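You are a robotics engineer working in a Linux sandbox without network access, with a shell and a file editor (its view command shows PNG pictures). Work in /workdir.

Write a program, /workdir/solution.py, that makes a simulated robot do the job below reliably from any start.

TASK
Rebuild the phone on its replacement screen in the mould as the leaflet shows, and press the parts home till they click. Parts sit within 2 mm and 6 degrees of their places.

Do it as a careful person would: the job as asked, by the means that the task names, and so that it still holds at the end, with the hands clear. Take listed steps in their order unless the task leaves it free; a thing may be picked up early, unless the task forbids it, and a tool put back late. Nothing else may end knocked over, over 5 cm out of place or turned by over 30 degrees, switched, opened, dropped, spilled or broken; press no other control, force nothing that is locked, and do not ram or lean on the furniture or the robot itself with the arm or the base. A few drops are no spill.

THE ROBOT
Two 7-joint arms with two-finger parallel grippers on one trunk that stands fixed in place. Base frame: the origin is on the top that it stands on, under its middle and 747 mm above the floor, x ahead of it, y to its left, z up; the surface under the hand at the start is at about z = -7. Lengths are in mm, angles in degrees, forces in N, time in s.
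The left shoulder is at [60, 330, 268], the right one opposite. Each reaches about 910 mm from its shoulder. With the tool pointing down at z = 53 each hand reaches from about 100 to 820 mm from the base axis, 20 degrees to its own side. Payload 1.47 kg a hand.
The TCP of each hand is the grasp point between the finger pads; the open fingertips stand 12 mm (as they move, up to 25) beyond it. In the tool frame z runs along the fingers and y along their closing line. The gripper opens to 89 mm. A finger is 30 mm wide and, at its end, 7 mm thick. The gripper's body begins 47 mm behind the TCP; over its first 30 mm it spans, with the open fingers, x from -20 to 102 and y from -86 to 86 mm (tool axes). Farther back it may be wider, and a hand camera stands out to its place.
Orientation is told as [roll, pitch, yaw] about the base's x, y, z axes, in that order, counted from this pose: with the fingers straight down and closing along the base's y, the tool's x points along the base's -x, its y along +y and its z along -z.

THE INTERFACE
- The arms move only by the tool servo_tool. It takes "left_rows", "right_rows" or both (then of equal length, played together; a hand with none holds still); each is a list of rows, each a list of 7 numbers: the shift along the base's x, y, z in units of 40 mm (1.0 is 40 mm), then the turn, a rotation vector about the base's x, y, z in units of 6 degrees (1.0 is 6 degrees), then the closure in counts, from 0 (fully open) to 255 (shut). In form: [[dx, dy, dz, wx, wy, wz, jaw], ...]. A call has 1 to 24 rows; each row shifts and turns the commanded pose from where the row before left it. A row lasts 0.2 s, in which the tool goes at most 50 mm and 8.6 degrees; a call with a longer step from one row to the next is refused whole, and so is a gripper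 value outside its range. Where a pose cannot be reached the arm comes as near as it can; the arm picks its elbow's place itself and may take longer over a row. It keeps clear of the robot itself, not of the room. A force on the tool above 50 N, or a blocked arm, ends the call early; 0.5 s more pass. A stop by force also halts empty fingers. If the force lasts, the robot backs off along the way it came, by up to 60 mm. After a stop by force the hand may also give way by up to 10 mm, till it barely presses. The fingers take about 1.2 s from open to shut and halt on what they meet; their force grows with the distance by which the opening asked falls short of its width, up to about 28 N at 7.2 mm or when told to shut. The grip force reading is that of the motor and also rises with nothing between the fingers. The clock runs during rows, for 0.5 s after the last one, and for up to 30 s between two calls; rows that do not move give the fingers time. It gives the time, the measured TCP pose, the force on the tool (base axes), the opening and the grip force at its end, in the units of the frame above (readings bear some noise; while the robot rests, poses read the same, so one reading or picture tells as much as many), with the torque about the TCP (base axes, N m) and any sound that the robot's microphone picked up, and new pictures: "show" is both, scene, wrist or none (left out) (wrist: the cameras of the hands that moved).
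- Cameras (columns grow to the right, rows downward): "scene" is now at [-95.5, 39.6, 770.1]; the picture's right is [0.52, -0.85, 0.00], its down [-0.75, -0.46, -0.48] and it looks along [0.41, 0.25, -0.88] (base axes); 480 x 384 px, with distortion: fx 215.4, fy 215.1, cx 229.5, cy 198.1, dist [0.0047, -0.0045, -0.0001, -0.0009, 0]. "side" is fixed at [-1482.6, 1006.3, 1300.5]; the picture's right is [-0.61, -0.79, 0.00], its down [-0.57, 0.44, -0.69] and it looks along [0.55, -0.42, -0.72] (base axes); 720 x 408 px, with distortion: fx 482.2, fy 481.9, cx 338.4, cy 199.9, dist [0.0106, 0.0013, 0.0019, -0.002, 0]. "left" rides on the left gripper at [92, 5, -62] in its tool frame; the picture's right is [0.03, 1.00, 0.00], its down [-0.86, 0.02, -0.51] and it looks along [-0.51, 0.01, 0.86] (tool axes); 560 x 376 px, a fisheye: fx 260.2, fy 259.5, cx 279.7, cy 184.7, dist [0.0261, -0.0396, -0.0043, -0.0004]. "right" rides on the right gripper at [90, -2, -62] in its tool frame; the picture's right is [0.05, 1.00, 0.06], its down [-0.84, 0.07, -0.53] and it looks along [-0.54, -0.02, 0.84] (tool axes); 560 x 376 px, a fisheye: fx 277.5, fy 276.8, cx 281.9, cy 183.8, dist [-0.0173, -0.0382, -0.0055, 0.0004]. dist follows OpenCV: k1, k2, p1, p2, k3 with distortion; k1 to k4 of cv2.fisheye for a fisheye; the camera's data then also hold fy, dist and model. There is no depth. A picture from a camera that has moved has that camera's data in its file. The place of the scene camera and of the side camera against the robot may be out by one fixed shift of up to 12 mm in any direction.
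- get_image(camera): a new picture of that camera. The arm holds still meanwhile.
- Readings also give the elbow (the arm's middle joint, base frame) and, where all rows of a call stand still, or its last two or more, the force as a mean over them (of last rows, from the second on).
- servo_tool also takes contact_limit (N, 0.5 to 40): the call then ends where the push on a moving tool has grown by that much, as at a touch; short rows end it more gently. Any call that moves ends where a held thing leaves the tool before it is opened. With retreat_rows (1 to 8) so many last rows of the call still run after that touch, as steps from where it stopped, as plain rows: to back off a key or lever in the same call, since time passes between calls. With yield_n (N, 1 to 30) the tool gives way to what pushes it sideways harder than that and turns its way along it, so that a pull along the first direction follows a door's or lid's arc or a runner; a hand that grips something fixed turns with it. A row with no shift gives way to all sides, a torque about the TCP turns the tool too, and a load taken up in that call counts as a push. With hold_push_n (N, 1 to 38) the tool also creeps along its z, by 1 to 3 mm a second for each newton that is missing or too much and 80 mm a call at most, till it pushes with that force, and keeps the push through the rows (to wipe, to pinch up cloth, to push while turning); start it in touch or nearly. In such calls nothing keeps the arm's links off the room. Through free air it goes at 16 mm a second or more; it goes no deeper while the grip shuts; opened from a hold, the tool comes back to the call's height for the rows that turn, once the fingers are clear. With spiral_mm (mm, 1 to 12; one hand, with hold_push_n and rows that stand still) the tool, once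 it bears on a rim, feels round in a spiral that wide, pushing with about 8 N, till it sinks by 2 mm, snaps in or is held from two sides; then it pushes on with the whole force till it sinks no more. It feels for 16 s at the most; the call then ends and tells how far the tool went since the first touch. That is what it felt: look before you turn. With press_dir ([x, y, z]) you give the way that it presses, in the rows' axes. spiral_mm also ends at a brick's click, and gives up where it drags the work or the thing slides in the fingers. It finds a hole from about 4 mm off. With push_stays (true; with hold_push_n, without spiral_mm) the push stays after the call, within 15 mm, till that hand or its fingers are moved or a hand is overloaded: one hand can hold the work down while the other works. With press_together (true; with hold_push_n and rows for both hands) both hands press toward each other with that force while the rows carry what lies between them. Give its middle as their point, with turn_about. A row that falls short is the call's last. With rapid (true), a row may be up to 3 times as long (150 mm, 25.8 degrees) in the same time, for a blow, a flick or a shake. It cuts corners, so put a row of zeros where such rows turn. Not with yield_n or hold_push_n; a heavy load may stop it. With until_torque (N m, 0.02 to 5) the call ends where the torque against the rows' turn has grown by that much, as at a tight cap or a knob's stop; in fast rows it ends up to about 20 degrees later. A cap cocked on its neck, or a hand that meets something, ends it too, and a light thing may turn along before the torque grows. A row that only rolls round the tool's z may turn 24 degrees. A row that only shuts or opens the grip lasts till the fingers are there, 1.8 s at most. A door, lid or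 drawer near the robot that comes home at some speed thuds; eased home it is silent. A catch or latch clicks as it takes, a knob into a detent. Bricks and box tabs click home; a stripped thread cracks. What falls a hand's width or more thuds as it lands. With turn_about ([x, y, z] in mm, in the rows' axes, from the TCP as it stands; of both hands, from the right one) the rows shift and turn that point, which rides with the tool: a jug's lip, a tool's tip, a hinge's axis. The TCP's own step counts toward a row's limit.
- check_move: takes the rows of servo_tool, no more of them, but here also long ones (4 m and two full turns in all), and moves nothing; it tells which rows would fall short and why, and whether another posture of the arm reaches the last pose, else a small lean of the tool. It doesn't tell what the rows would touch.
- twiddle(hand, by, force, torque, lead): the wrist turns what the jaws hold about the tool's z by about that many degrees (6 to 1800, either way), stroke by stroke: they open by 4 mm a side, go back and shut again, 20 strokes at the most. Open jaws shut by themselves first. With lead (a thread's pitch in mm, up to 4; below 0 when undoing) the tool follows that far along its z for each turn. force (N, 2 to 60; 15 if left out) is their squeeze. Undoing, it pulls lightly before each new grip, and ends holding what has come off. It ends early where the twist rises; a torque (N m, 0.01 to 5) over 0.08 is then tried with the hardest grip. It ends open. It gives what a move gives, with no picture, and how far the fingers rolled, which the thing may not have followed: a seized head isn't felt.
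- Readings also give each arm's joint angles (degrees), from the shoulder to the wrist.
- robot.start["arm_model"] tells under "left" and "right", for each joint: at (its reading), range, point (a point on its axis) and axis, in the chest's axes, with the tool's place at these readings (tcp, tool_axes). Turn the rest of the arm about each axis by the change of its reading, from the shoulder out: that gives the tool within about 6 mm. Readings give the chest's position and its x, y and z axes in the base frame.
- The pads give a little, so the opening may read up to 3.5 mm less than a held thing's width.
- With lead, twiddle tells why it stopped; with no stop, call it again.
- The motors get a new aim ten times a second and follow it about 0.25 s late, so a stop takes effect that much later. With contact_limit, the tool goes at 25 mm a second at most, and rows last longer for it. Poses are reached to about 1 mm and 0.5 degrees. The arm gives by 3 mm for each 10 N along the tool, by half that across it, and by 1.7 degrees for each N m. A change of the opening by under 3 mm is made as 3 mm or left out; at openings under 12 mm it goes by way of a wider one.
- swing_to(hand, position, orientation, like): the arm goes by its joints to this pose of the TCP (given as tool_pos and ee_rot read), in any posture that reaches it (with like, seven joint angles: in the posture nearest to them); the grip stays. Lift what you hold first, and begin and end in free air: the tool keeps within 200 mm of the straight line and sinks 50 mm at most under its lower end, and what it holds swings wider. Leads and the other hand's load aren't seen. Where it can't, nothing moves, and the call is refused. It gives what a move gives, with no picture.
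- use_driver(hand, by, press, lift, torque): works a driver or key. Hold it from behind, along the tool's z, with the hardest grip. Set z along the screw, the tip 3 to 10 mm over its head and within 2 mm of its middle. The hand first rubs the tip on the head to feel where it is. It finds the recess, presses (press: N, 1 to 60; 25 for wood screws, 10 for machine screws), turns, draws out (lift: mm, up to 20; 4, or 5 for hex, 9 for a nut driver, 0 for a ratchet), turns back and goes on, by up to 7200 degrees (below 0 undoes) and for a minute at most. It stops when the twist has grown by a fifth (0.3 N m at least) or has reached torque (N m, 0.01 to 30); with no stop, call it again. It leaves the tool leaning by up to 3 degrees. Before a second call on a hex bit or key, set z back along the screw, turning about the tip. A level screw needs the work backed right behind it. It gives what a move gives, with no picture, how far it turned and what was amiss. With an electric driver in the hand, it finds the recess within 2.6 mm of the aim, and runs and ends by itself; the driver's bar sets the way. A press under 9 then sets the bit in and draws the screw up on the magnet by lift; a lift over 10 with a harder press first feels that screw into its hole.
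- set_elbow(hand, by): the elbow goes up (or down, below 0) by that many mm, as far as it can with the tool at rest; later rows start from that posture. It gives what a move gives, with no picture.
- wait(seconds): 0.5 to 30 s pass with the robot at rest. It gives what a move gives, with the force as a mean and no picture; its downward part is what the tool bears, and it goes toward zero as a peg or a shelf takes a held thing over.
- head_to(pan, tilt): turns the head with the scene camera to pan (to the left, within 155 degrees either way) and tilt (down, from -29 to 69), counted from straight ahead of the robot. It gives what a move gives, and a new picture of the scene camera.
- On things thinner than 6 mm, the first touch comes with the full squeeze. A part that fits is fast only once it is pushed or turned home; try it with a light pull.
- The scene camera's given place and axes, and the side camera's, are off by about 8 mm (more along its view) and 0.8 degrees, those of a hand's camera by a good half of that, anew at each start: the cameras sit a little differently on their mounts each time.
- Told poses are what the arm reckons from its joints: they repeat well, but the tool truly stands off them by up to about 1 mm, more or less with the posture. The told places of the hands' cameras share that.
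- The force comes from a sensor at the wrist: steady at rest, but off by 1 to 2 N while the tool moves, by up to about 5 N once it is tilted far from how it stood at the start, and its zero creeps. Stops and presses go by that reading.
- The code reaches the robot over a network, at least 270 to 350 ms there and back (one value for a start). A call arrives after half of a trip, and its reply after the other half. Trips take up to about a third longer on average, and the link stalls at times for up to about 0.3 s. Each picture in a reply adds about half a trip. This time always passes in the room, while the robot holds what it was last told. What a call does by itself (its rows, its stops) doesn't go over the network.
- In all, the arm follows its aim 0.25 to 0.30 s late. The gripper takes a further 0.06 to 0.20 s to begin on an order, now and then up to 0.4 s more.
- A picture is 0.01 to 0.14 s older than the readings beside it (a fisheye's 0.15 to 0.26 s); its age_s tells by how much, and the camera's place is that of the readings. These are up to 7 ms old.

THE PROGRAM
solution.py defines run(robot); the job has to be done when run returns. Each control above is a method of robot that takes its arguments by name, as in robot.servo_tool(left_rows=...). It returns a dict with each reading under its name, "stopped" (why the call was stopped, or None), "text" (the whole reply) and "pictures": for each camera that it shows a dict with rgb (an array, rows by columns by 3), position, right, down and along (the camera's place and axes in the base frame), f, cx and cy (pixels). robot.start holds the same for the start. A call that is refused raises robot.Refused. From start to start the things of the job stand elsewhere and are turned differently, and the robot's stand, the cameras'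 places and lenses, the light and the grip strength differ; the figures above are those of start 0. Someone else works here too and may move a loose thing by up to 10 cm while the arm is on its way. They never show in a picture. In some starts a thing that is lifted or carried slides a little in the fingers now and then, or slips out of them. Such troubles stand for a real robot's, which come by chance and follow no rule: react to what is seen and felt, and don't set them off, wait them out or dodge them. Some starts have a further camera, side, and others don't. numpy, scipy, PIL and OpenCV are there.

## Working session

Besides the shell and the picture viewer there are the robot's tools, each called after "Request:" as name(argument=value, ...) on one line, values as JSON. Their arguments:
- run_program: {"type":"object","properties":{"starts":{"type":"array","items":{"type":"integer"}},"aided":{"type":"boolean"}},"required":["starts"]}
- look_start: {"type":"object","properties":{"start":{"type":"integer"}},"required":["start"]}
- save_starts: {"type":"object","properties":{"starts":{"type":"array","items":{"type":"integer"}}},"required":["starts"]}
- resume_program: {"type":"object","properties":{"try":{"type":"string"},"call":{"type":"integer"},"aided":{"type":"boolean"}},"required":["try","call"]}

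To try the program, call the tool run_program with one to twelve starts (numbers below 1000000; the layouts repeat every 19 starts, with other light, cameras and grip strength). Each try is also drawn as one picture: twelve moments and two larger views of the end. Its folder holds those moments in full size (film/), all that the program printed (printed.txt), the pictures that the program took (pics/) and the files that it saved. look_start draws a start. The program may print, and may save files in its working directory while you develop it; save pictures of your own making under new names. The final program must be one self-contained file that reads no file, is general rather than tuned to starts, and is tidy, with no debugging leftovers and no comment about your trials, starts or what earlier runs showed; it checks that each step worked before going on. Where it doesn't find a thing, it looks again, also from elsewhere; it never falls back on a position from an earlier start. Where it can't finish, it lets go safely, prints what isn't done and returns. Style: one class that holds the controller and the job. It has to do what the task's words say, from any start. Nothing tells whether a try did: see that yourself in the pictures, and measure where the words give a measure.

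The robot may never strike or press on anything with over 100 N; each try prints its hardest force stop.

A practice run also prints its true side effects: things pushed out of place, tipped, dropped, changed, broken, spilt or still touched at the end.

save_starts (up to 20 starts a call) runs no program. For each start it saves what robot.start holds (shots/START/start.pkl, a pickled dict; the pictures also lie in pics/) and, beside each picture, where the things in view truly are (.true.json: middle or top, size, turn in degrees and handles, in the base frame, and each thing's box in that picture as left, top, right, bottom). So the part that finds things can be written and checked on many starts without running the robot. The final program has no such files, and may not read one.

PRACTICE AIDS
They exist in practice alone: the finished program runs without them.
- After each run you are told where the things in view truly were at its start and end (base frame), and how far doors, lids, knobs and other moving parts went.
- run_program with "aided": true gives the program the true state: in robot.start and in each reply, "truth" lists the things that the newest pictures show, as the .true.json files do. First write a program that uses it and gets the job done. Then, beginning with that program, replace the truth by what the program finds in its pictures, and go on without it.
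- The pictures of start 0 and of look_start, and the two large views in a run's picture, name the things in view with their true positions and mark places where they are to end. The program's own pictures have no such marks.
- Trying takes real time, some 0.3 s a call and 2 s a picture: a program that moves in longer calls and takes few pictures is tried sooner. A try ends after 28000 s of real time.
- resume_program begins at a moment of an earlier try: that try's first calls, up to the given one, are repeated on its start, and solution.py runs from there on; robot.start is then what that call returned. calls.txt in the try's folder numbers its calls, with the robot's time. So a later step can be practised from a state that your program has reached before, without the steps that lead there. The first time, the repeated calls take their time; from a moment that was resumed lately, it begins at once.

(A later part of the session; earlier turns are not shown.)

```bash
cd /workdir && cat src/p0_head.py src/p1_models.py src/p1b_consts.py src/p2_helpers.py
```

```text
"""Rebuilds a phone in its mould, part by part, as the leaflet shows.

Things are found by matching drawn models of them against the pictures of the
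hand cameras. Lengths are in mm, angles in degrees and forces in N.
"""
from itertools import product
from types import SimpleNamespace

import cv2
import numpy as np
from scipy.spatial.transform import Rotation

COLOURS = {
    "plate": (123, 124, 127), "white": (176, 167, 160), "orange": (203, 107, 60), "steel": (138, 133, 127),
    "black": (30, 29, 30), "grey": (43, 42, 42), "rest": (50, 49, 52), "label": (178, 173, 172),
    "print": (105, 101, 99), "amber": (172, 100, 28), "green": (45, 77, 56), "copper": (125, 85, 58),
    "gold": (145, 117, 58), "brass": (120, 92, 50), "blue": (40, 49, 108), "cover": (44, 51, 87),
    "navy": (41, 47, 60), "lens": (33, 49, 82), "red": (126, 49, 41), "yellow": (167, 132, 41),
}
SHAPES = {
    "mould": [
        ("plate", -84.3, 84.3, -49.8, 49.8, -20, -12, 5),
        ("label", -30, 30, -47.5, -40.6, -12, -12, 0),
        ("print", -27.5, 27.5, -45.3, -42.8, -12, -12, 0),
        ("steel", -79, -73, -44.6, -38.6, -12, -11, 3),
        ("steel", -79, -73, 38.6, 44.6, -12, -11, 3),
        ("steel", 73, 79, -44.6, -38.6, -12, -11, 3),
        ("steel", 73, 79, 38.6, 44.6, -12, -11, 3),
        ("grey", -53.9, 53.9, -21.3, 21.3, -12, 0, 0),
        ("white", -52, -37.6, 29.2, 36.4, -12, 7.2, 1),
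        ("white", -52, -37.6, -36.4, -29.2, -12, 7.2, 1),
        ("white", -67.8, -60.6, 11, 22.4, -12, 7.2, 1),
        ("white", -67.8, -60.6, -22.4, -11, -12, 7.2, 1),
        ("orange", 37.6, 52, 29.2, 36.4, -12, 7.2, 1),
        ("orange", 37.6, 52, -36.4, -29.2, -12, 7.2, 1),
        ("orange", 60.6, 67.8, 11, 22.4, -12, 7.2, 1),
        ("orange", 60.6, 67.8, -22.4, -11, -12, 7.2, 1),
    ],
    "screen": [
        ("black", -60, 60, -28.5, 28.5, 0, 1.6, 7.5),
        ("steel", -59.7, 59.7, -28.2, 28.2, 1.6, 2.1, 7.2),
        ("grey", -57.3, -50.7, -19.3, 19.3, 2.1, 2.1, 0),
        ("amber", -53, 21, -16.4, -7.5, 2.1, 2.1, 0),
        ("grey", 21, 28.5, -17.3, -7, 2.1, 2.1, 0),
        ("label", -9.5, 19, 6.5, 21, 2.1, 2.1, 0),
        ("print", -5.7, 14.5, 9.5, 18.3, 2.1, 2.1, 0),
    ],
    "frame": [
        ("black", -60, 60, -28.5, 28.5, 0, 1.2, 7.5),
        ("steel", -59, 59, -27.5, 27.5, 1.2, 1.2, 6.5),
        ("grey", -25, 5.6, 9.4, 18.6, 1.2, 1.2, 0),
        ("grey", -28.9, 1.8, -18.6, -9.4, 1.2, 1.2, 0),
        ("amber", -35.8, 22.3, -3.3, 3.3, 1.2, 1.2, 0),
        ("black", -60, 60, -28.5, 28.5, 1.2, 2.4, 7.5, 1.0),
        ("black", -37.7, -36.5, -26, 26, 1.2, 3.5, 0),
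        ("black", 22.9, 24.1, -26, 26, 1.2, 3.5, 0),
        ("black", -36.5, -24.5, 24, 25, 1.2, 3.5, 0),
        ("black", -36.5, -24.5, -25, -24, 1.2, 3.5, 0),
        ("black", 10.8, 22.9, 24, 25, 1.2, 3.5, 0),
        ("black", 10.8, 22.9, -25, -24, 1.2, 3.5, 0),
        ("black", -53.2, -40.4, -26.4, -13.6, 1.2, 2.3, 6.4, 0.8),
        ("black", -56.5, -38.9, -12.8, -12, 1.2, 2.3, 0),
        ("black", 43.7, 44.5, -8, 27, 1.2, 2.3, 0),
        ("black", 44.5, 53.5, 22.4, 23.2, 1.2, 2.3, 0),
        ("black", 44.5, 56.5, 9.7, 10.5, 1.2, 2.3, 0),
        ("black", 56.3, 57.1, 10, 20.5, 1.2, 2.3, 0),
        ("black", 44.5, 56.4, 7.5, 8.3, 1.2, 2.3, 0),
        ("black", 44.5, 56.4, -8.3, -7.5, 1.2, 2.3, 0),
        ("black", 47.1, 47.9, -7.5, 7.5, 1.2, 2.3, 0),
        ("black", 55.6, 56.4, -7.5, 7.5, 1.2, 2.3, 0),
    ],
    "main board": [
        ("green", -15.6, 3, -25.5, 25.5, 0, 1.2, 0.5),
        ("green", 2, 15.6, -23.4, -9.1, 0, 1.2, 0.5),
        ("steel", -13.9, 0.9, 4, 20, 1.2, 2.2, 0),
        ("copper", -12.9, 0.1, -12, 1, 1.2, 2.2, 0),
        ("grey", 5.4, 13.1, -20.2, -12.4, 1.2, 1.8, 0),
        ("grey", -10.8, -2, -21.2, -17.3, 1.2, 1.8, 0),
        ("gold", -8.2, -4.5, -21, -17.4, 1.8, 1.8, 0),
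    ],
    "camera": [
        ("brass", -5.35, 5.35, -5.35, 5.35, 0, 1.5, 0.5),
        ("grey", -5.35, 5.35, -5.35, 5.35, 1.5, 3.7, 0.5),
        ("grey", -3.7, 3.7, -3.7, 3.7, 3.7, 5, 3.7),
        ("lens", -2.2, 2.2, -2.2, 2.2, 5, 5, 2.2),
    ],
    "earpiece": [
        ("steel", -3.5, 3.5, -6.75, 6.75, 0, 3, 0.7),
        ("red", -2, 2, -5, 5, 3, 3, 0),
    ],
    "socket board": [
        ("blue", -8.6, 8.6, -17.4, 17.4, 0, 1.2, 0.7),
        ("steel", -8.8, -1, -10.5, -1.6, 1.2, 2.1, 0),
        ("black", 3, 6.8, 2.4, 12.4, 1.2, 1.9, 0),
        ("gold", 3.8, 6, 2.9, 11.8, 1.9, 1.9, 0),
        ("label", -3.3, -1.7, 9.1, 10.1, 1.2, 1.2, 0),
        ("label", -6.5, -4.9, 5.7, 6.7, 1.2, 1.2, 0),
        ("label", -3.3, -1.7, 2.2, 3.2, 1.2, 1.2, 0),
    ],
    "motor": [
        ("steel", -4.85, 4.85, -4.85, 4.85, 0, 3.2, 4.85),
        ("yellow", -3.7, 3.7, -3.7, 3.7, 3.2, 3.2, 3.7),
    ],
    "loudspeaker": [
        ("black", -8.6, 8.6, -16.4, 16.4, 0, 2.8, 1.2),
        ("steel", -6.2, 6.2, -2.1, 14.2, 2.8, 2.8, 0),
        ("white", -6.2, 6.2, -13.7, -9.1, 2.8, 2.8, 0),
    ],
    "battery": [
        ("steel", -29, 29, -23.2, 23.2, 0, 4.3, 1.2),
        ("navy", 17.3, 28.5, -22.7, 22.7, 4.3, 4.3, 0),
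        ("gold", 25, 29, 2.3, 12, 4.3, 4.3, 0),
        ("label", -26, 6, -19.7, -9.9, 4.3, 4.3, 0),
        ("print", -22.5, 2, -17, -12, 4.3, 4.3, 0),
        ("print", -25.6, -1, 4.9, 8.1, 4.3, 4.3, 0),
        ("print", -25.6, -3.8, 13.9, 17.2, 4.3, 4.3, 0),
    ],
    "shield": [
        ("steel", -9.1, 4.9, -25.2, 25.2, 0, 1.5, 0.7),
        ("grey", 4.9, 9.1, -25.2, 25.2, 0, 1.5, 0),
        ("gold", -5, -2.4, 20, 22.6, 1.5, 1.5, 1.3),
        ("gold", -5, -2.4, -22.6, -20, 1.5, 1.5, 1.3),
        ("print", -6.3, -5.7, -16.5, 16.5, 1.5, 1.5, 0),
        ("print", 1.4, 2, -16.5, 16.5, 1.5, 1.5, 0),
    ],
    "cover": [
        ("cover", -60, 60, -28.5, 28.5, 0, 4.1, 7.5),
        ("black", 42.5, 55.8, 1.8, 23.5, 4.1, 4.4, 5),
        ("steel", 45.7, 54.1, 12.8, 21.2, 4.4, 4.4, 4.2),
        ("navy", 47.2, 52.6, 14.3, 19.7, 4.4, 4.4, 2.7),
        ("white", 47.2, 51.4, 4.5, 8.7, 4.4, 4.4, 2.1),
    ],
}
SEATS = {
    "mould": (0, 0, 0), "screen": (0, 0, 0), "frame": (0, 0, 2.1), "main board": (40.2, 0, 3.3),
    "camera": (50.4, 16.4, 3.3), "earpiece": (51.7, 0, 3.3), "socket board": (-47.3, 5.8, 3.3),
    "motor": (-46.8, -20, 3.3), "loudspeaker": (-47.3, 5.8, 5.4), "battery": (-6.8, 0, 3.3),
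    "shield": (33.9, 0, 5.5), "cover": (0, 0, 5.4),
}
ORDER = ("screen", "frame", "main board", "camera", "earpiece", "socket board", "motor", "loudspeaker",
         "battery", "shield", "cover")
UNCLIPPED = ("screen", "earpiece", "motor")
SYMMETRY = {"camera": 90, "earpiece": 180, "motor": 1}
# The weight of colour against brightness for the parts that only their colours give away.
VIVID = {"camera": 10.0, "shield": 5.0, "cover": 6.0}

# The tool's yaw and place on a part, the width between the pads, and how far the tips go under the part's bottom.
GRIPS = {
    "screen": [(0, x, 0, 57, 3) for x in (0, -18, 18)],
    "frame": [(0, x, 0, 57, 1.7) for x in (0, -18, 18)],
    "main board": [(0, -15, 0, 51, 1.7), (90, -6.3, 9, 18.6, 1.7)],
    "camera": [(0, 0, 0, 10.7, 0.4), (90, 0, 0, 10.7, 0.4)],
    "earpiece": [(90, 0, -4, 7, 0.3), (0, 0, 0, 13.5, 0.3)],
    "socket board": [(90, 0, 0, 17.2, 1.7), (0, 0, 0, 34.8, 1.7)],
    "motor": [(90, 0, 7, 9.7, 0.3), (0, 0, 0, 9.7, 0.3)],
    "loudspeaker": [(0, 0, 0, 32.8, 0.7), (90, 0, 0, 17.2, 0.7)],
    "battery": [(0, 0, 0, 46.4, -0.3), (90, 0, 0, 58, -0.3)],
    "shield": [(90, 0, -4, 18.2, 1.5), (0, -8, 0, 50.4, 1.5)],
    "cover": [(0, x, 0, 57, 0.8) for x in (0, -18, 18)],
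}
# The yaw and the place of the shut fingers where they press a part and miss its neighbours.
PRESSES = {
    "frame": (0, -6, 0), "main board": (90, -6, 0), "camera": (0, -8, 0), "earpiece": (0, -10, 0),
    "socket board": (90, 0, 0), "motor": (90, 0, 8), "loudspeaker": (90, 0, 0), "shield": (90, 0, 0),
}

# Heights over the mould's pad.
MAT, PLATE, PEDESTAL, HOVER, CARRY = -21.0, -12.0, -7.2, 12.0, 20.0

HANDS = ("left", "right")
OTHER = {"left": "right", "right": "left"}
SIDE = {"left": 1, "right": -1}
FULL_OPENING = 88.8
FINGER_WIDTH, FINGER_END = 30.0, 7.0
# The wrist's height over the TCP, and its distances from its own and from the other arm's base.
WRIST_HEIGHT, NEAREST, FARTHEST, NEAREST_OTHER = 225.0, 210.0, 715.0, 180.0
MOUNT_SPREAD = (6.0, 6.0, 6.0, 0.5, 0.5, 0.5)
ARM_WOBBLE = (0.15, 0.15, 0.15, 0.06, 0.06, 0.06, 0.0)
LIKE, VERY_LIKE = 0.55, 0.75
LIGHT_PRESS, FULL_PRESS = 8.0, 37.0


def wrap(angle, period=360.0):
    return (angle + period / 2) % period - period / 2


def unit(vector):
    return vector / np.linalg.norm(vector)


def turn(rotation_vector):
    return Rotation.from_rotvec(rotation_vector, degrees=True).as_matrix()


def pose_at(position, yaw=0.0, axes=None):
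    """A 4 x 4 pose from a position and either a yaw or a matrix of axes."""
    pose = np.eye(4)
    pose[:3, :3] = turn([0, 0, yaw]) if axes is None else axes
    pose[:3, 3] = position
    return pose


def carry(pose, points):
    return np.asarray(points, float) @ pose[:3, :3].T + pose[:3, 3]


def yaw_of(pose):
    return float(np.degrees(np.arctan2(pose[1, 0] - pose[0, 1], pose[0, 0] + pose[1, 1])))


def tilt_of(pose):
    return float(np.degrees(np.arccos(np.clip(pose[2, 2], -1, 1))))


def between(start, end):
    """The shift and the rotation vector that take one pose to another, in the axes of the first."""
    step = np.linalg.inv(start) @ end
    return np.r_[step[:3, 3], Rotation.from_matrix(step[:3, :3]).as_rotvec(degrees=True)]


def moved(pose, twist):
    return pose @ pose_at(twist[:3], axes=turn(twist[3:6]))


def raised(pose, height):
    return pose_at((0, 0, height)) @ pose


def blur(image, sigma):
    return cv2.GaussianBlur(image, (0, 0), sigma)


def contrasts(image, vivid):
    """Brightness and two colour contrasts, the latter with a weight."""
    mix = np.array([[0.33, 0.34, 0.33], [0.8, -0.8, 0.0], [-0.35, -0.35, 0.7]]) * [[1], [vivid], [vivid]]
    return cv2.transform(image.astype(np.float32), mix)


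def tones(image, vivid):
    """Contrasts on a scale that treats dark and bright things alike."""
    return contrasts(np.sqrt(np.maximum(image, 0) + 4), vivid)


def agreement(product, first, second):
    """The correlation of two patterns from their product and their energies; less where one is much stronger."""
    return 1.1 * product / np.sqrt((first + 0.1 * second) * (second + 0.1 * first) + 1e-6)


def outline(x0, x1, y0, y1, radius):
    """The corners of a rectangle with rounded corners."""
    radius = min(radius, (x1 - x0) / 2, (y1 - y0) / 2)
    centres = [(x1 - radius, y1 - radius), (x0 + radius, y1 - radius),
               (x0 + radius, y0 + radius), (x1 - radius, y0 + radius)]
    arc = np.linspace(0, np.pi / 2, 1 if radius <= 0 else 3 if radius < 2 else 6)
    return np.array([(x + radius * np.cos(a + k * np.pi / 2), y + radius * np.sin(a + k * np.pi / 2))
                     for k, (x, y) in enumerate(centres) for a in arc])


def at_height(corners, z):
    return np.c_[corners, np.full(len(corners), z)]


def lattice(low, high, counts):
    """Points that fill a box."""
    return np.stack(np.meshgrid(*map(np.linspace, low, high, counts)), -1).reshape(-1, 3)


class PhoneBuilder:
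    """The controller of the robot and the job that it does."""

    def __init__(self, robot):
        self.robot = robot
        self.reading = robot.start
        self.aim = {hand: self.tool(hand) for hand in HANDS}
        self.jaw = {hand: 0 for hand in HANDS}
        self.scale = 1.0
        self.mount = {camera: np.eye(4) for camera in HANDS + ("scene",)}
        self.gain = {camera: np.ones(3, np.float32) for camera in self.mount}
        self.models = {}
        self.mould = {}
        self.phone = np.eye(4)
        self.places = {}
        self.misses = {name: [] for name in ORDER}
        self.seated = []
        self.tried = []
        self.clicked = False
        self.working = HANDS[0]
        self.records = []  # DEV
        self.drift = []  # DEV
```

```bash
cd /workdir && cat src/p3_vision.py
```

```text
    # ---- Cameras ----

    def make_shot(self, camera, picture, tool=None, opening=0.0):
        """A picture with all that is needed to measure in it."""
        axes = np.array([picture["right"], picture["down"], picture["along"]], float).T
        told = pose_at(picture["position"], axes=Rotation.from_matrix(axes).as_matrix())
        shot = SimpleNamespace(camera=camera, lens=picture, told=told, tool=tool, opening=opening,
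                               rgb=np.asarray(picture["rgb"], np.float32) / self.gain[camera], blurred={})
        shot.clear = self.clear_pixels(shot)
        return shot

    def eye(self, shot):
        return shot.told @ self.mount[shot.camera]

    def project(self, shot, points):
        """The pixels at which points of the base frame show."""
        eye, lens = self.eye(shot), shot.lens
        x, y, z = np.moveaxis((points - eye[:3, 3]) @ eye[:3, :3], -1, 0)
        k = lens["dist"]
        if lens["model"] == "fisheye":
            r = np.hypot(x, y) + 1e-9
            angle = np.arctan2(r, z)
            a2 = np.minimum(angle, 1.2) ** 2
            gain = angle * (1 + a2 * (k[0] + a2 * (k[1] + a2 * (k[2] + a2 * k[3])))) / r
            u, v = gain * x, gain * y
        else:
            x, y = x / np.maximum(z, 1.0), y / np.maximum(z, 1.0)
            r2 = np.minimum(x * x + y * y, 4.0)
            gain = 1 + r2 * (k[0] + r2 * (k[1] + r2 * k[4]))
            u = gain * x + 2 * k[2] * x * y + k[3] * (r2 + 2 * x * x)
            v = gain * y + 2 * k[3] * x * y + k[2] * (r2 + 2 * y * y)
        return np.stack([lens["f"] * u + lens["cx"], lens["fy"] * v + lens["cy"]], -1)

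    def clear_pixels(self, shot):
        """1 where a picture shows the room, 0 where it shows the gripper or the rim of the lens."""
        clear = np.zeros(shot.rgb.shape[:2], np.uint8)
        clear[2:-2, 2:-2] = 1
        if shot.tool is None:
            return clear
        rows, columns = np.indices(clear.shape)
        clear[np.hypot(columns - shot.lens["cx"], rows - shot.lens["cy"]) > 0.475 * clear.shape[1]] = 0
        slack = 7.0 if np.allclose(self.mount[shot.camera], np.eye(4)) else 0.8
        tip, half = -self.tip_length(shot.opening), shot.opening / 2
        boxes = [(20, -60, 60, 44, 60)]
        for reach, thick, low, high in ((15, 7, 0, 12), (15, 13, 12, 30), (19, 32, 30, 70)):
            boxes += [(reach, half, half + thick, tip + low, tip + high),
                      (reach, -half - thick, -half, tip + low, tip + high)]
        for reach, y0, y1, z0, z1 in boxes:
            self.blank(clear, shot, shot.tool, np.array([-reach, y0, z0]) - slack, np.array([reach, y1, z1]) + slack)
        return clear

    def blank(self, clear, shot, pose, low, high):
        """Takes the pixels that show a box out of the clear view."""
        pixels = self.project(shot, carry(pose, lattice(low, high, (5, 5, 2))))
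        cv2.fillConvexPoly(clear, cv2.convexHull(np.rint(pixels).astype(np.int32)), 0)

    def without(self, shot, name, pose):
        """A picture less what a part hides in it."""
        rest = SimpleNamespace(**{**vars(shot), "clear": shot.clear.copy()})
        corners = self.model(name).corners * self.scale
        self.blank(rest.clear, shot, pose, corners.min(0) - 1.5, corners.max(0) + 1.5)
        return rest

    @staticmethod
    def tip_length(opening):
        """How far the fingertips stand beyond the TCP; they swing on links 55 mm long."""
        return float(np.sqrt(55.0 ** 2 - (opening / 2 - 8.9) ** 2)) - 30.0

    def sample(self, shot, points, coarse=1):
        """The colours that a picture shows at a grid of points, and where they are in clear view."""
        if coarse not in shot.blurred:
            shot.blurred[coarse] = blur(shot.rgb, 0.7 * coarse) if coarse > 1 else shot.rgb
        pixels = self.project(shot, points).astype(np.float32)
        colours = cv2.remap(shot.blurred[coarse], pixels, None, cv2.INTER_LINEAR, borderMode=cv2.BORDER_REPLICATE)
        return colours, cv2.remap(shot.clear, pixels, None, cv2.INTER_NEAREST).astype(np.float32)

    # ---- Drawn models ----

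    def model(self, *names):
        """The convex slabs that draw one thing, or several as they sit together in the mould."""
        if names in self.models:
            return self.models[names]
        slabs, paints = [], []
        for name in names:
            shift = SEATS[name] if len(names) > 1 else (0, 0, 0)
            for colour, x0, x1, y0, y1, z0, z1, radius, *wall in SHAPES[name]:
                pieces = [outline(x0, x1, y0, y1, radius)]
                if wall:
                    outer, w = pieces[0], wall[0]
                    inner = outline(x0 + w, x1 - w, y0 + w, y1 - w, radius - w)
                    pieces = [np.array([outer[k - 1], outer[k], inner[k], inner[k - 1]]) for k in range(len(outer))]
                if (name, colour) not in paints:
                    paints.append((name, colour))
                levels = np.linspace(z0, z1, int((z1 - z0) / 3) + 2)
                slabs += [SimpleNamespace(corners=np.r_[at_height(piece, high), at_height(piece, low)] + shift,
                                          paint=paints.index((name, colour)), capped=high == z1, thick=high > low)
                          for low, high in zip(levels, levels[1:]) for piece in pieces]
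        slabs.sort(key=lambda slab: round(slab.corners[0, 2], 3))
        corners = np.concatenate([slab.corners for slab in slabs])
        face = np.median([slab.corners[0, 2] for slab in slabs if slab.capped])
        colours = np.array([np.multiply(COLOURS[colour], shade) for _, colour in paints for shade in (1, 0.45)])
        boxes = np.array([(slab.corners.min(0), slab.corners.max(0)) for slab in slabs if slab.capped])
        self.models[names] = SimpleNamespace(slabs=slabs, corners=corners, face=face, boxes=boxes, vivid=VIVID.get(names[0], 2.0),
                                             colours=colours.astype(np.float32))
        return self.models[names]

    @staticmethod
    def paint(canvas, model, pixels, first=1):
        """Draws the numbers of a model's paints, from the lowest slab up, given the pixels of its corners."""
        pixels = np.rint(np.clip(pixels, -4000, 8000) * 16).astype(np.int32)
        start = 0
        for slab in model.slabs:
            corners = pixels[start:start + len(slab.corners)]
            start += len(corners)
            if slab.thick:
                cv2.fillConvexPoly(canvas, cv2.convexHull(corners), first + 2 * slab.paint + 1, cv2.LINE_8, 4)
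            if slab.capped:
                cv2.fillConvexPoly(canvas, corners[:len(corners) // 2], first + 2 * slab.paint, cv2.LINE_8, 4)

    def compare(self, shot, model, pose, coarse=1, backdrop=None):
        """Draws a model where the picture should show it, and tells how it would have to move to match.

        Gives the normal equations of a shift, a turn and a growth (in percent) of the model, and its
        likeness to the picture. A backdrop is a further (model, pose) that lies under it and stays put.
        """
        eye = self.eye(shot)[:3, 3]
        along = unit(pose[:3, 3] - eye)
        right = unit(pose[:3, 0] - along * (along @ pose[:3, 0]))
        axes = np.array([right, np.cross(along, right), along]).T
        focal, fine = shot.lens["f"] / coarse, 4

        def flatten(points):
            local = (points - eye) @ axes
            return focal * local[..., :2] / np.maximum(local[..., 2:], 20.0)

        corners = flatten(carry(pose, model.corners * self.scale))
        origin = np.floor(np.maximum(corners.min(0), -1.2 * focal)) - 8
        width, height = (np.minimum(corners.max(0), 1.2 * focal) + 9 - origin).astype(int)
        columns, rows = np.meshgrid(np.arange(width) + origin[0], np.arange(height) + origin[1])
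        rays = np.dstack([columns, rows, np.full_like(rows, focal)]) @ axes.T
        seen, clear = self.sample(shot, eye + rays, coarse)

        canvas = np.zeros((height * fine, width * fine), np.uint8)
        colours = model.colours
        if backdrop:
            behind = flatten(carry(backdrop[1], backdrop[0].corners * self.scale))
            self.paint(canvas, backdrop[0], (behind - origin + 0.5) * fine - 0.5, 1 + len(colours))
            colours = np.r_[colours, backdrop[0].colours]
        self.paint(canvas, model, (corners - origin + 0.5) * fine - 0.5)
        used = np.flatnonzero(np.bincount(canvas[::2, ::2].ravel())[1:])
        shares = np.dstack([blur(cv2.resize(cv2.compare(canvas, int(k) + 1, cv2.CMP_EQ), (width, height),
                                            interpolation=cv2.INTER_AREA).astype(np.float32) / 255, 0.95)
                            for k in used])
        mine = used < len(model.colours)
        own = shares[..., mine].sum(-1)
        weight = clear * (own > 0.03)
        result = SimpleNamespace(normal=np.zeros((7, 7)), pull=np.zeros(7), likeness=0.0, gain=np.ones(3),
                                 visible=float((own * clear).sum() / (own.sum() + 1e-6)))
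        if (own * clear).sum() < 12:
            return result

        bare = np.clip(1 - shares.sum(-1), 0, 1)
        outside = clear * (bare > 0.97) + np.float32(1e-5)
        room, square = (blur(image * outside[..., None], 2.0) / blur(outside, 2.0)[..., None]
                        for image in (seen, seen ** 2))
        clutter = np.abs(square - room ** 2).mean(-1) * blur(bare, 2.0)
        room *= bare[..., None]
        table = (shares * clear[..., None]).reshape(-1, len(used))
        moments, sums = table.T @ table, table.T @ (seen - room).reshape(-1, 3)
        nominal = colours[used]
        result.gain = (nominal * sums).sum(0) / (nominal * (moments @ nominal)).sum(0)
        nominal = nominal * np.clip(result.gain.mean(), 0.6, 1.6)
        fitted = np.linalg.solve(moments + 3 * np.eye(len(used)), sums + 3 * nominal).astype(np.float32)
        drawn = shares @ fitted + room
        light = blur((seen * drawn).sum(-1) * clear + 1, 6.0) / blur((drawn * drawn).sum(-1) * clear + 1, 6.0)
        drawn *= light[..., None]

        def detail(image):
            smooth = blur(image * clear[..., None], 3.5) / (blur(clear, 3.5)[..., None] + 1e-4)
            return (image - smooth)[weight > 0]

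        ground = (seen * (clear * (1 - own))[..., None]).sum((0, 1)) / ((clear * (1 - own)).sum() + 1e-3)
        alone = shares[..., mine] @ nominal[mine] + (1 - own)[..., None] * ground
        real, expected, pattern = (detail(tones(blur(image, 0.7), model.vivid))
                                   for image in (seen, shares @ nominal + room, alone))
        found = pattern + real - expected
        result.likeness = float(agreement((found * pattern).sum(), (found ** 2).sum(), (pattern ** 2).sum()))
        result.seen, result.drawn, result.clear, result.fitted = seen, drawn, clear, (used, fitted, np.diag(moments))  # DEV

        drawn, seen = contrasts(drawn, 1.0), contrasts(seen, 1.0)
        error = detail(drawn - seen)
        slopes = np.stack([detail(cv2.Sobel(drawn, -1, dx, 1 - dx, ksize=1) / 2) for dx in (1, 0)], -1)
        strength = (slopes ** 2).sum((1, 2))
        misfit = (error ** 2).sum(-1)
        noise = float((misfit * strength).sum() / (strength.sum() + 1e-6)) + 2.0
        result.cost = float(np.sqrt(misfit + 100).sum() - 10 * len(misfit))  # DEV
        result.error = (seen - drawn, flatten, origin, eye, axes, focal)  # DEV
        keep = strength > 0.15 * strength.mean()
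        trust = 1 / (noise + 0.7 * misfit + 8 * clutter[weight > 0])[keep] / 20

        inverse = np.linalg.inv(pose)
        start, ways = carry(inverse, eye), rays[weight > 0][keep] @ pose[:3, :3]
        points = start + ways * ((model.face * self.scale - start[2]) / np.minimum(ways[:, 2], -1.0))[:, None]
        motions = [np.broadcast_to(axis, points.shape) for axis in np.eye(3)]
        motions += [np.cross(np.radians(axis), points) for axis in np.eye(3)] + [points / 100]
        here = flatten(carry(pose, points))
        flow = np.stack([(flatten(carry(pose, points + 0.01 * motion)) - here) * 100 for motion in motions], -1)
        jacobian = (slopes[keep] @ flow).reshape(-1, 7)
        weighted = jacobian * np.repeat(trust, 3)[:, None]
        result.normal, result.pull = weighted.T @ jacobian, weighted.T @ error[keep].ravel()
        return result

    def fit(self, shots, model, guess, spread, levels=(3, 2, 1), backdrop=None, calibrate=False, resize=False,
            start=None):
        """The pose near a guess at which a model best matches some pictures.

        spread tells how far the guess may be off, along and about the model's axes. With calibrate the
        place of the camera on its hand is fitted as well, with resize the size of the phone.
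        """
        pose, camera = (guess if start is None else start).copy(), shots[0].camera
        spreads = np.r_[spread, 3.0 if resize else 1e-4, MOUNT_SPREAD if calibrate else np.full(6, 1e-4)]
        wobble = np.diag(np.square(ARM_WOBBLE)) * (len(shots) > 1)
        for coarse in levels:
            for _ in range(8):
                normal = np.diag(spreads ** -2.0)
                offsets = np.r_[between(guess, pose), 100 * (self.scale - 1) * resize,
                                between(np.eye(4), self.mount[camera]) * calibrate]
                pull = -normal @ offsets
                matches = [self.compare(shot, model, pose, coarse, backdrop) for shot in shots]
                for shot, match in zip(shots, matches):
                    seen_from = np.linalg.inv(self.eye(shot)) @ pose
                    link = np.eye(7, 13)
                    for k, nudge in enumerate(np.eye(6) * 0.01):
                        link[:6, 7 + k] = 100 * between(seen_from, moved(np.eye(4), -nudge) @ seen_from)
                    softened = np.linalg.inv(np.eye(7) + match.normal @ wobble)
                    normal += link.T @ softened @ match.normal @ link
                    pull += link.T @ softened @ match.pull
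                step = np.linalg.solve(normal, pull)
                pose = moved(pose, step[:6])
                if resize:
                    self.scale *= 1 + step[6] / 100
                if calibrate:
                    self.mount[camera] = moved(self.mount[camera], step[7:])
                if np.abs(step).max() < 0.04 * coarse ** 2:
                    break
        visible = np.array([match.visible for match in matches])
        likeness = float(visible @ [match.likeness for match in matches] / (visible.sum() + 1e-6))
        return SimpleNamespace(pose=pose, likeness=likeness, visible=float(visible.max()),
                               matches=matches, doubt=np.sqrt(np.diag(np.linalg.inv(normal))[:6]),  # DEV
                               gain=np.median([match.gain for match in matches], axis=0))

    def search(self, shot, name, centre, radius, count=3):
        """Level poses, within a radius of a centre, at which a picture looks most like a thing."""
        model = self.model(name)
        corners = model.corners[:, :2] * self.scale
        length = np.ptp(corners, axis=0).max()
        pixel = np.linalg.norm(self.eye(shot)[:3, 3] - centre) / shot.lens["f"]
        cell = max(length / 44, 0.8 * pixel, 0.7)
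        half = np.ceil(np.abs(corners).max(0) / cell + (0 if name == "mould" else 2)).astype(int)
        canvas = np.zeros(4 * (2 * half[::-1] + 1), np.uint8)
        self.paint(canvas, model, (corners / cell + half + 0.5) * 4 - 0.5)

        reach = int(radius / cell)
        size = reach + int(np.hypot(*half)) + 1
        across = np.arange(-size, size + 1) * cell
        grid = np.dstack([*np.meshgrid(across, across), np.full((len(across),) * 2, model.face)]) + centre
        seen, clear = self.sample(shot, grid, max(1, int(cell / pixel)))
        if not clear.any():
            return []
        grounds = [COLOURS["rest"], np.median(seen[clear > 0], axis=0), COLOURS["steel"]][:3 if length < 40 else 2]
        seen = tones(np.where(clear[..., None] > 0, blur(seen, 0.6), grounds[1]), model.vivid)
        stamps = [tones(blur(cv2.resize(np.r_[[ground], model.colours].astype(np.float32)[canvas],
                                        tuple(2 * half + 1), interpolation=cv2.INTER_AREA),
                             float(np.hypot(0.6, pixel / cell))), model.vivid) for ground in grounds]
        rows, columns = np.indices((2 * reach + 1,) * 2) - reach
        beyond = np.hypot(rows, columns) > reach
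        peaks = []
        for yaw in np.arange(0, SYMMETRY.get(name, 360), np.clip(300 * cell / length, 7.5, 22.5)):
            axes = turn([0, 0, yaw])[:2, :2]
            warp = np.c_[axes, size - axes @ (reach + half)]
            view = cv2.warpAffine(seen, warp, tuple(2 * (reach + half) + 1),
                                  flags=cv2.INTER_LINEAR | cv2.WARP_INVERSE_MAP, borderMode=cv2.BORDER_REPLICATE)
            window = tuple(2 * half + 1)
            mean, square = (cv2.blur(image, window)[half[1]:-half[1], half[0]:-half[0]] for image in (view, view ** 2))
            energy = np.abs(square - mean ** 2).sum(-1) * np.prod(window)
            for stamp in stamps:
                tint = np.abs(mean - stamp.mean((0, 1))) / np.float32([2] + [0.4 * model.vivid] * 2)
                stamp = stamp - stamp.mean((0, 1))
                score = agreement(cv2.matchTemplate(view, stamp, cv2.TM_CCORR), energy, float((stamp ** 2).sum()))
                score -= 0.1 * np.maximum(tint - 1, 0).sum(-1)
                score[beyond] = 0
                top = (score == cv2.dilate(score, np.ones((9, 9)))) & (score > 0.3)
                peaks += [(value, centre + np.r_[axes @ (column, row) * cell, 0], yaw)
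                          for value, column, row in sorted(zip(score[top], columns[top], rows[top]))[-count:]]
        found = []
        for value, position, yaw in sorted(peaks, key=lambda peak: -peak[0]):
            if len(found) < count and all(np.linalg.norm(position - other.pose[:3, 3]) > length / 3
                                          for other in found):
                found.append(SimpleNamespace(pose=pose_at(position, yaw), score=float(value)))
        return found
```

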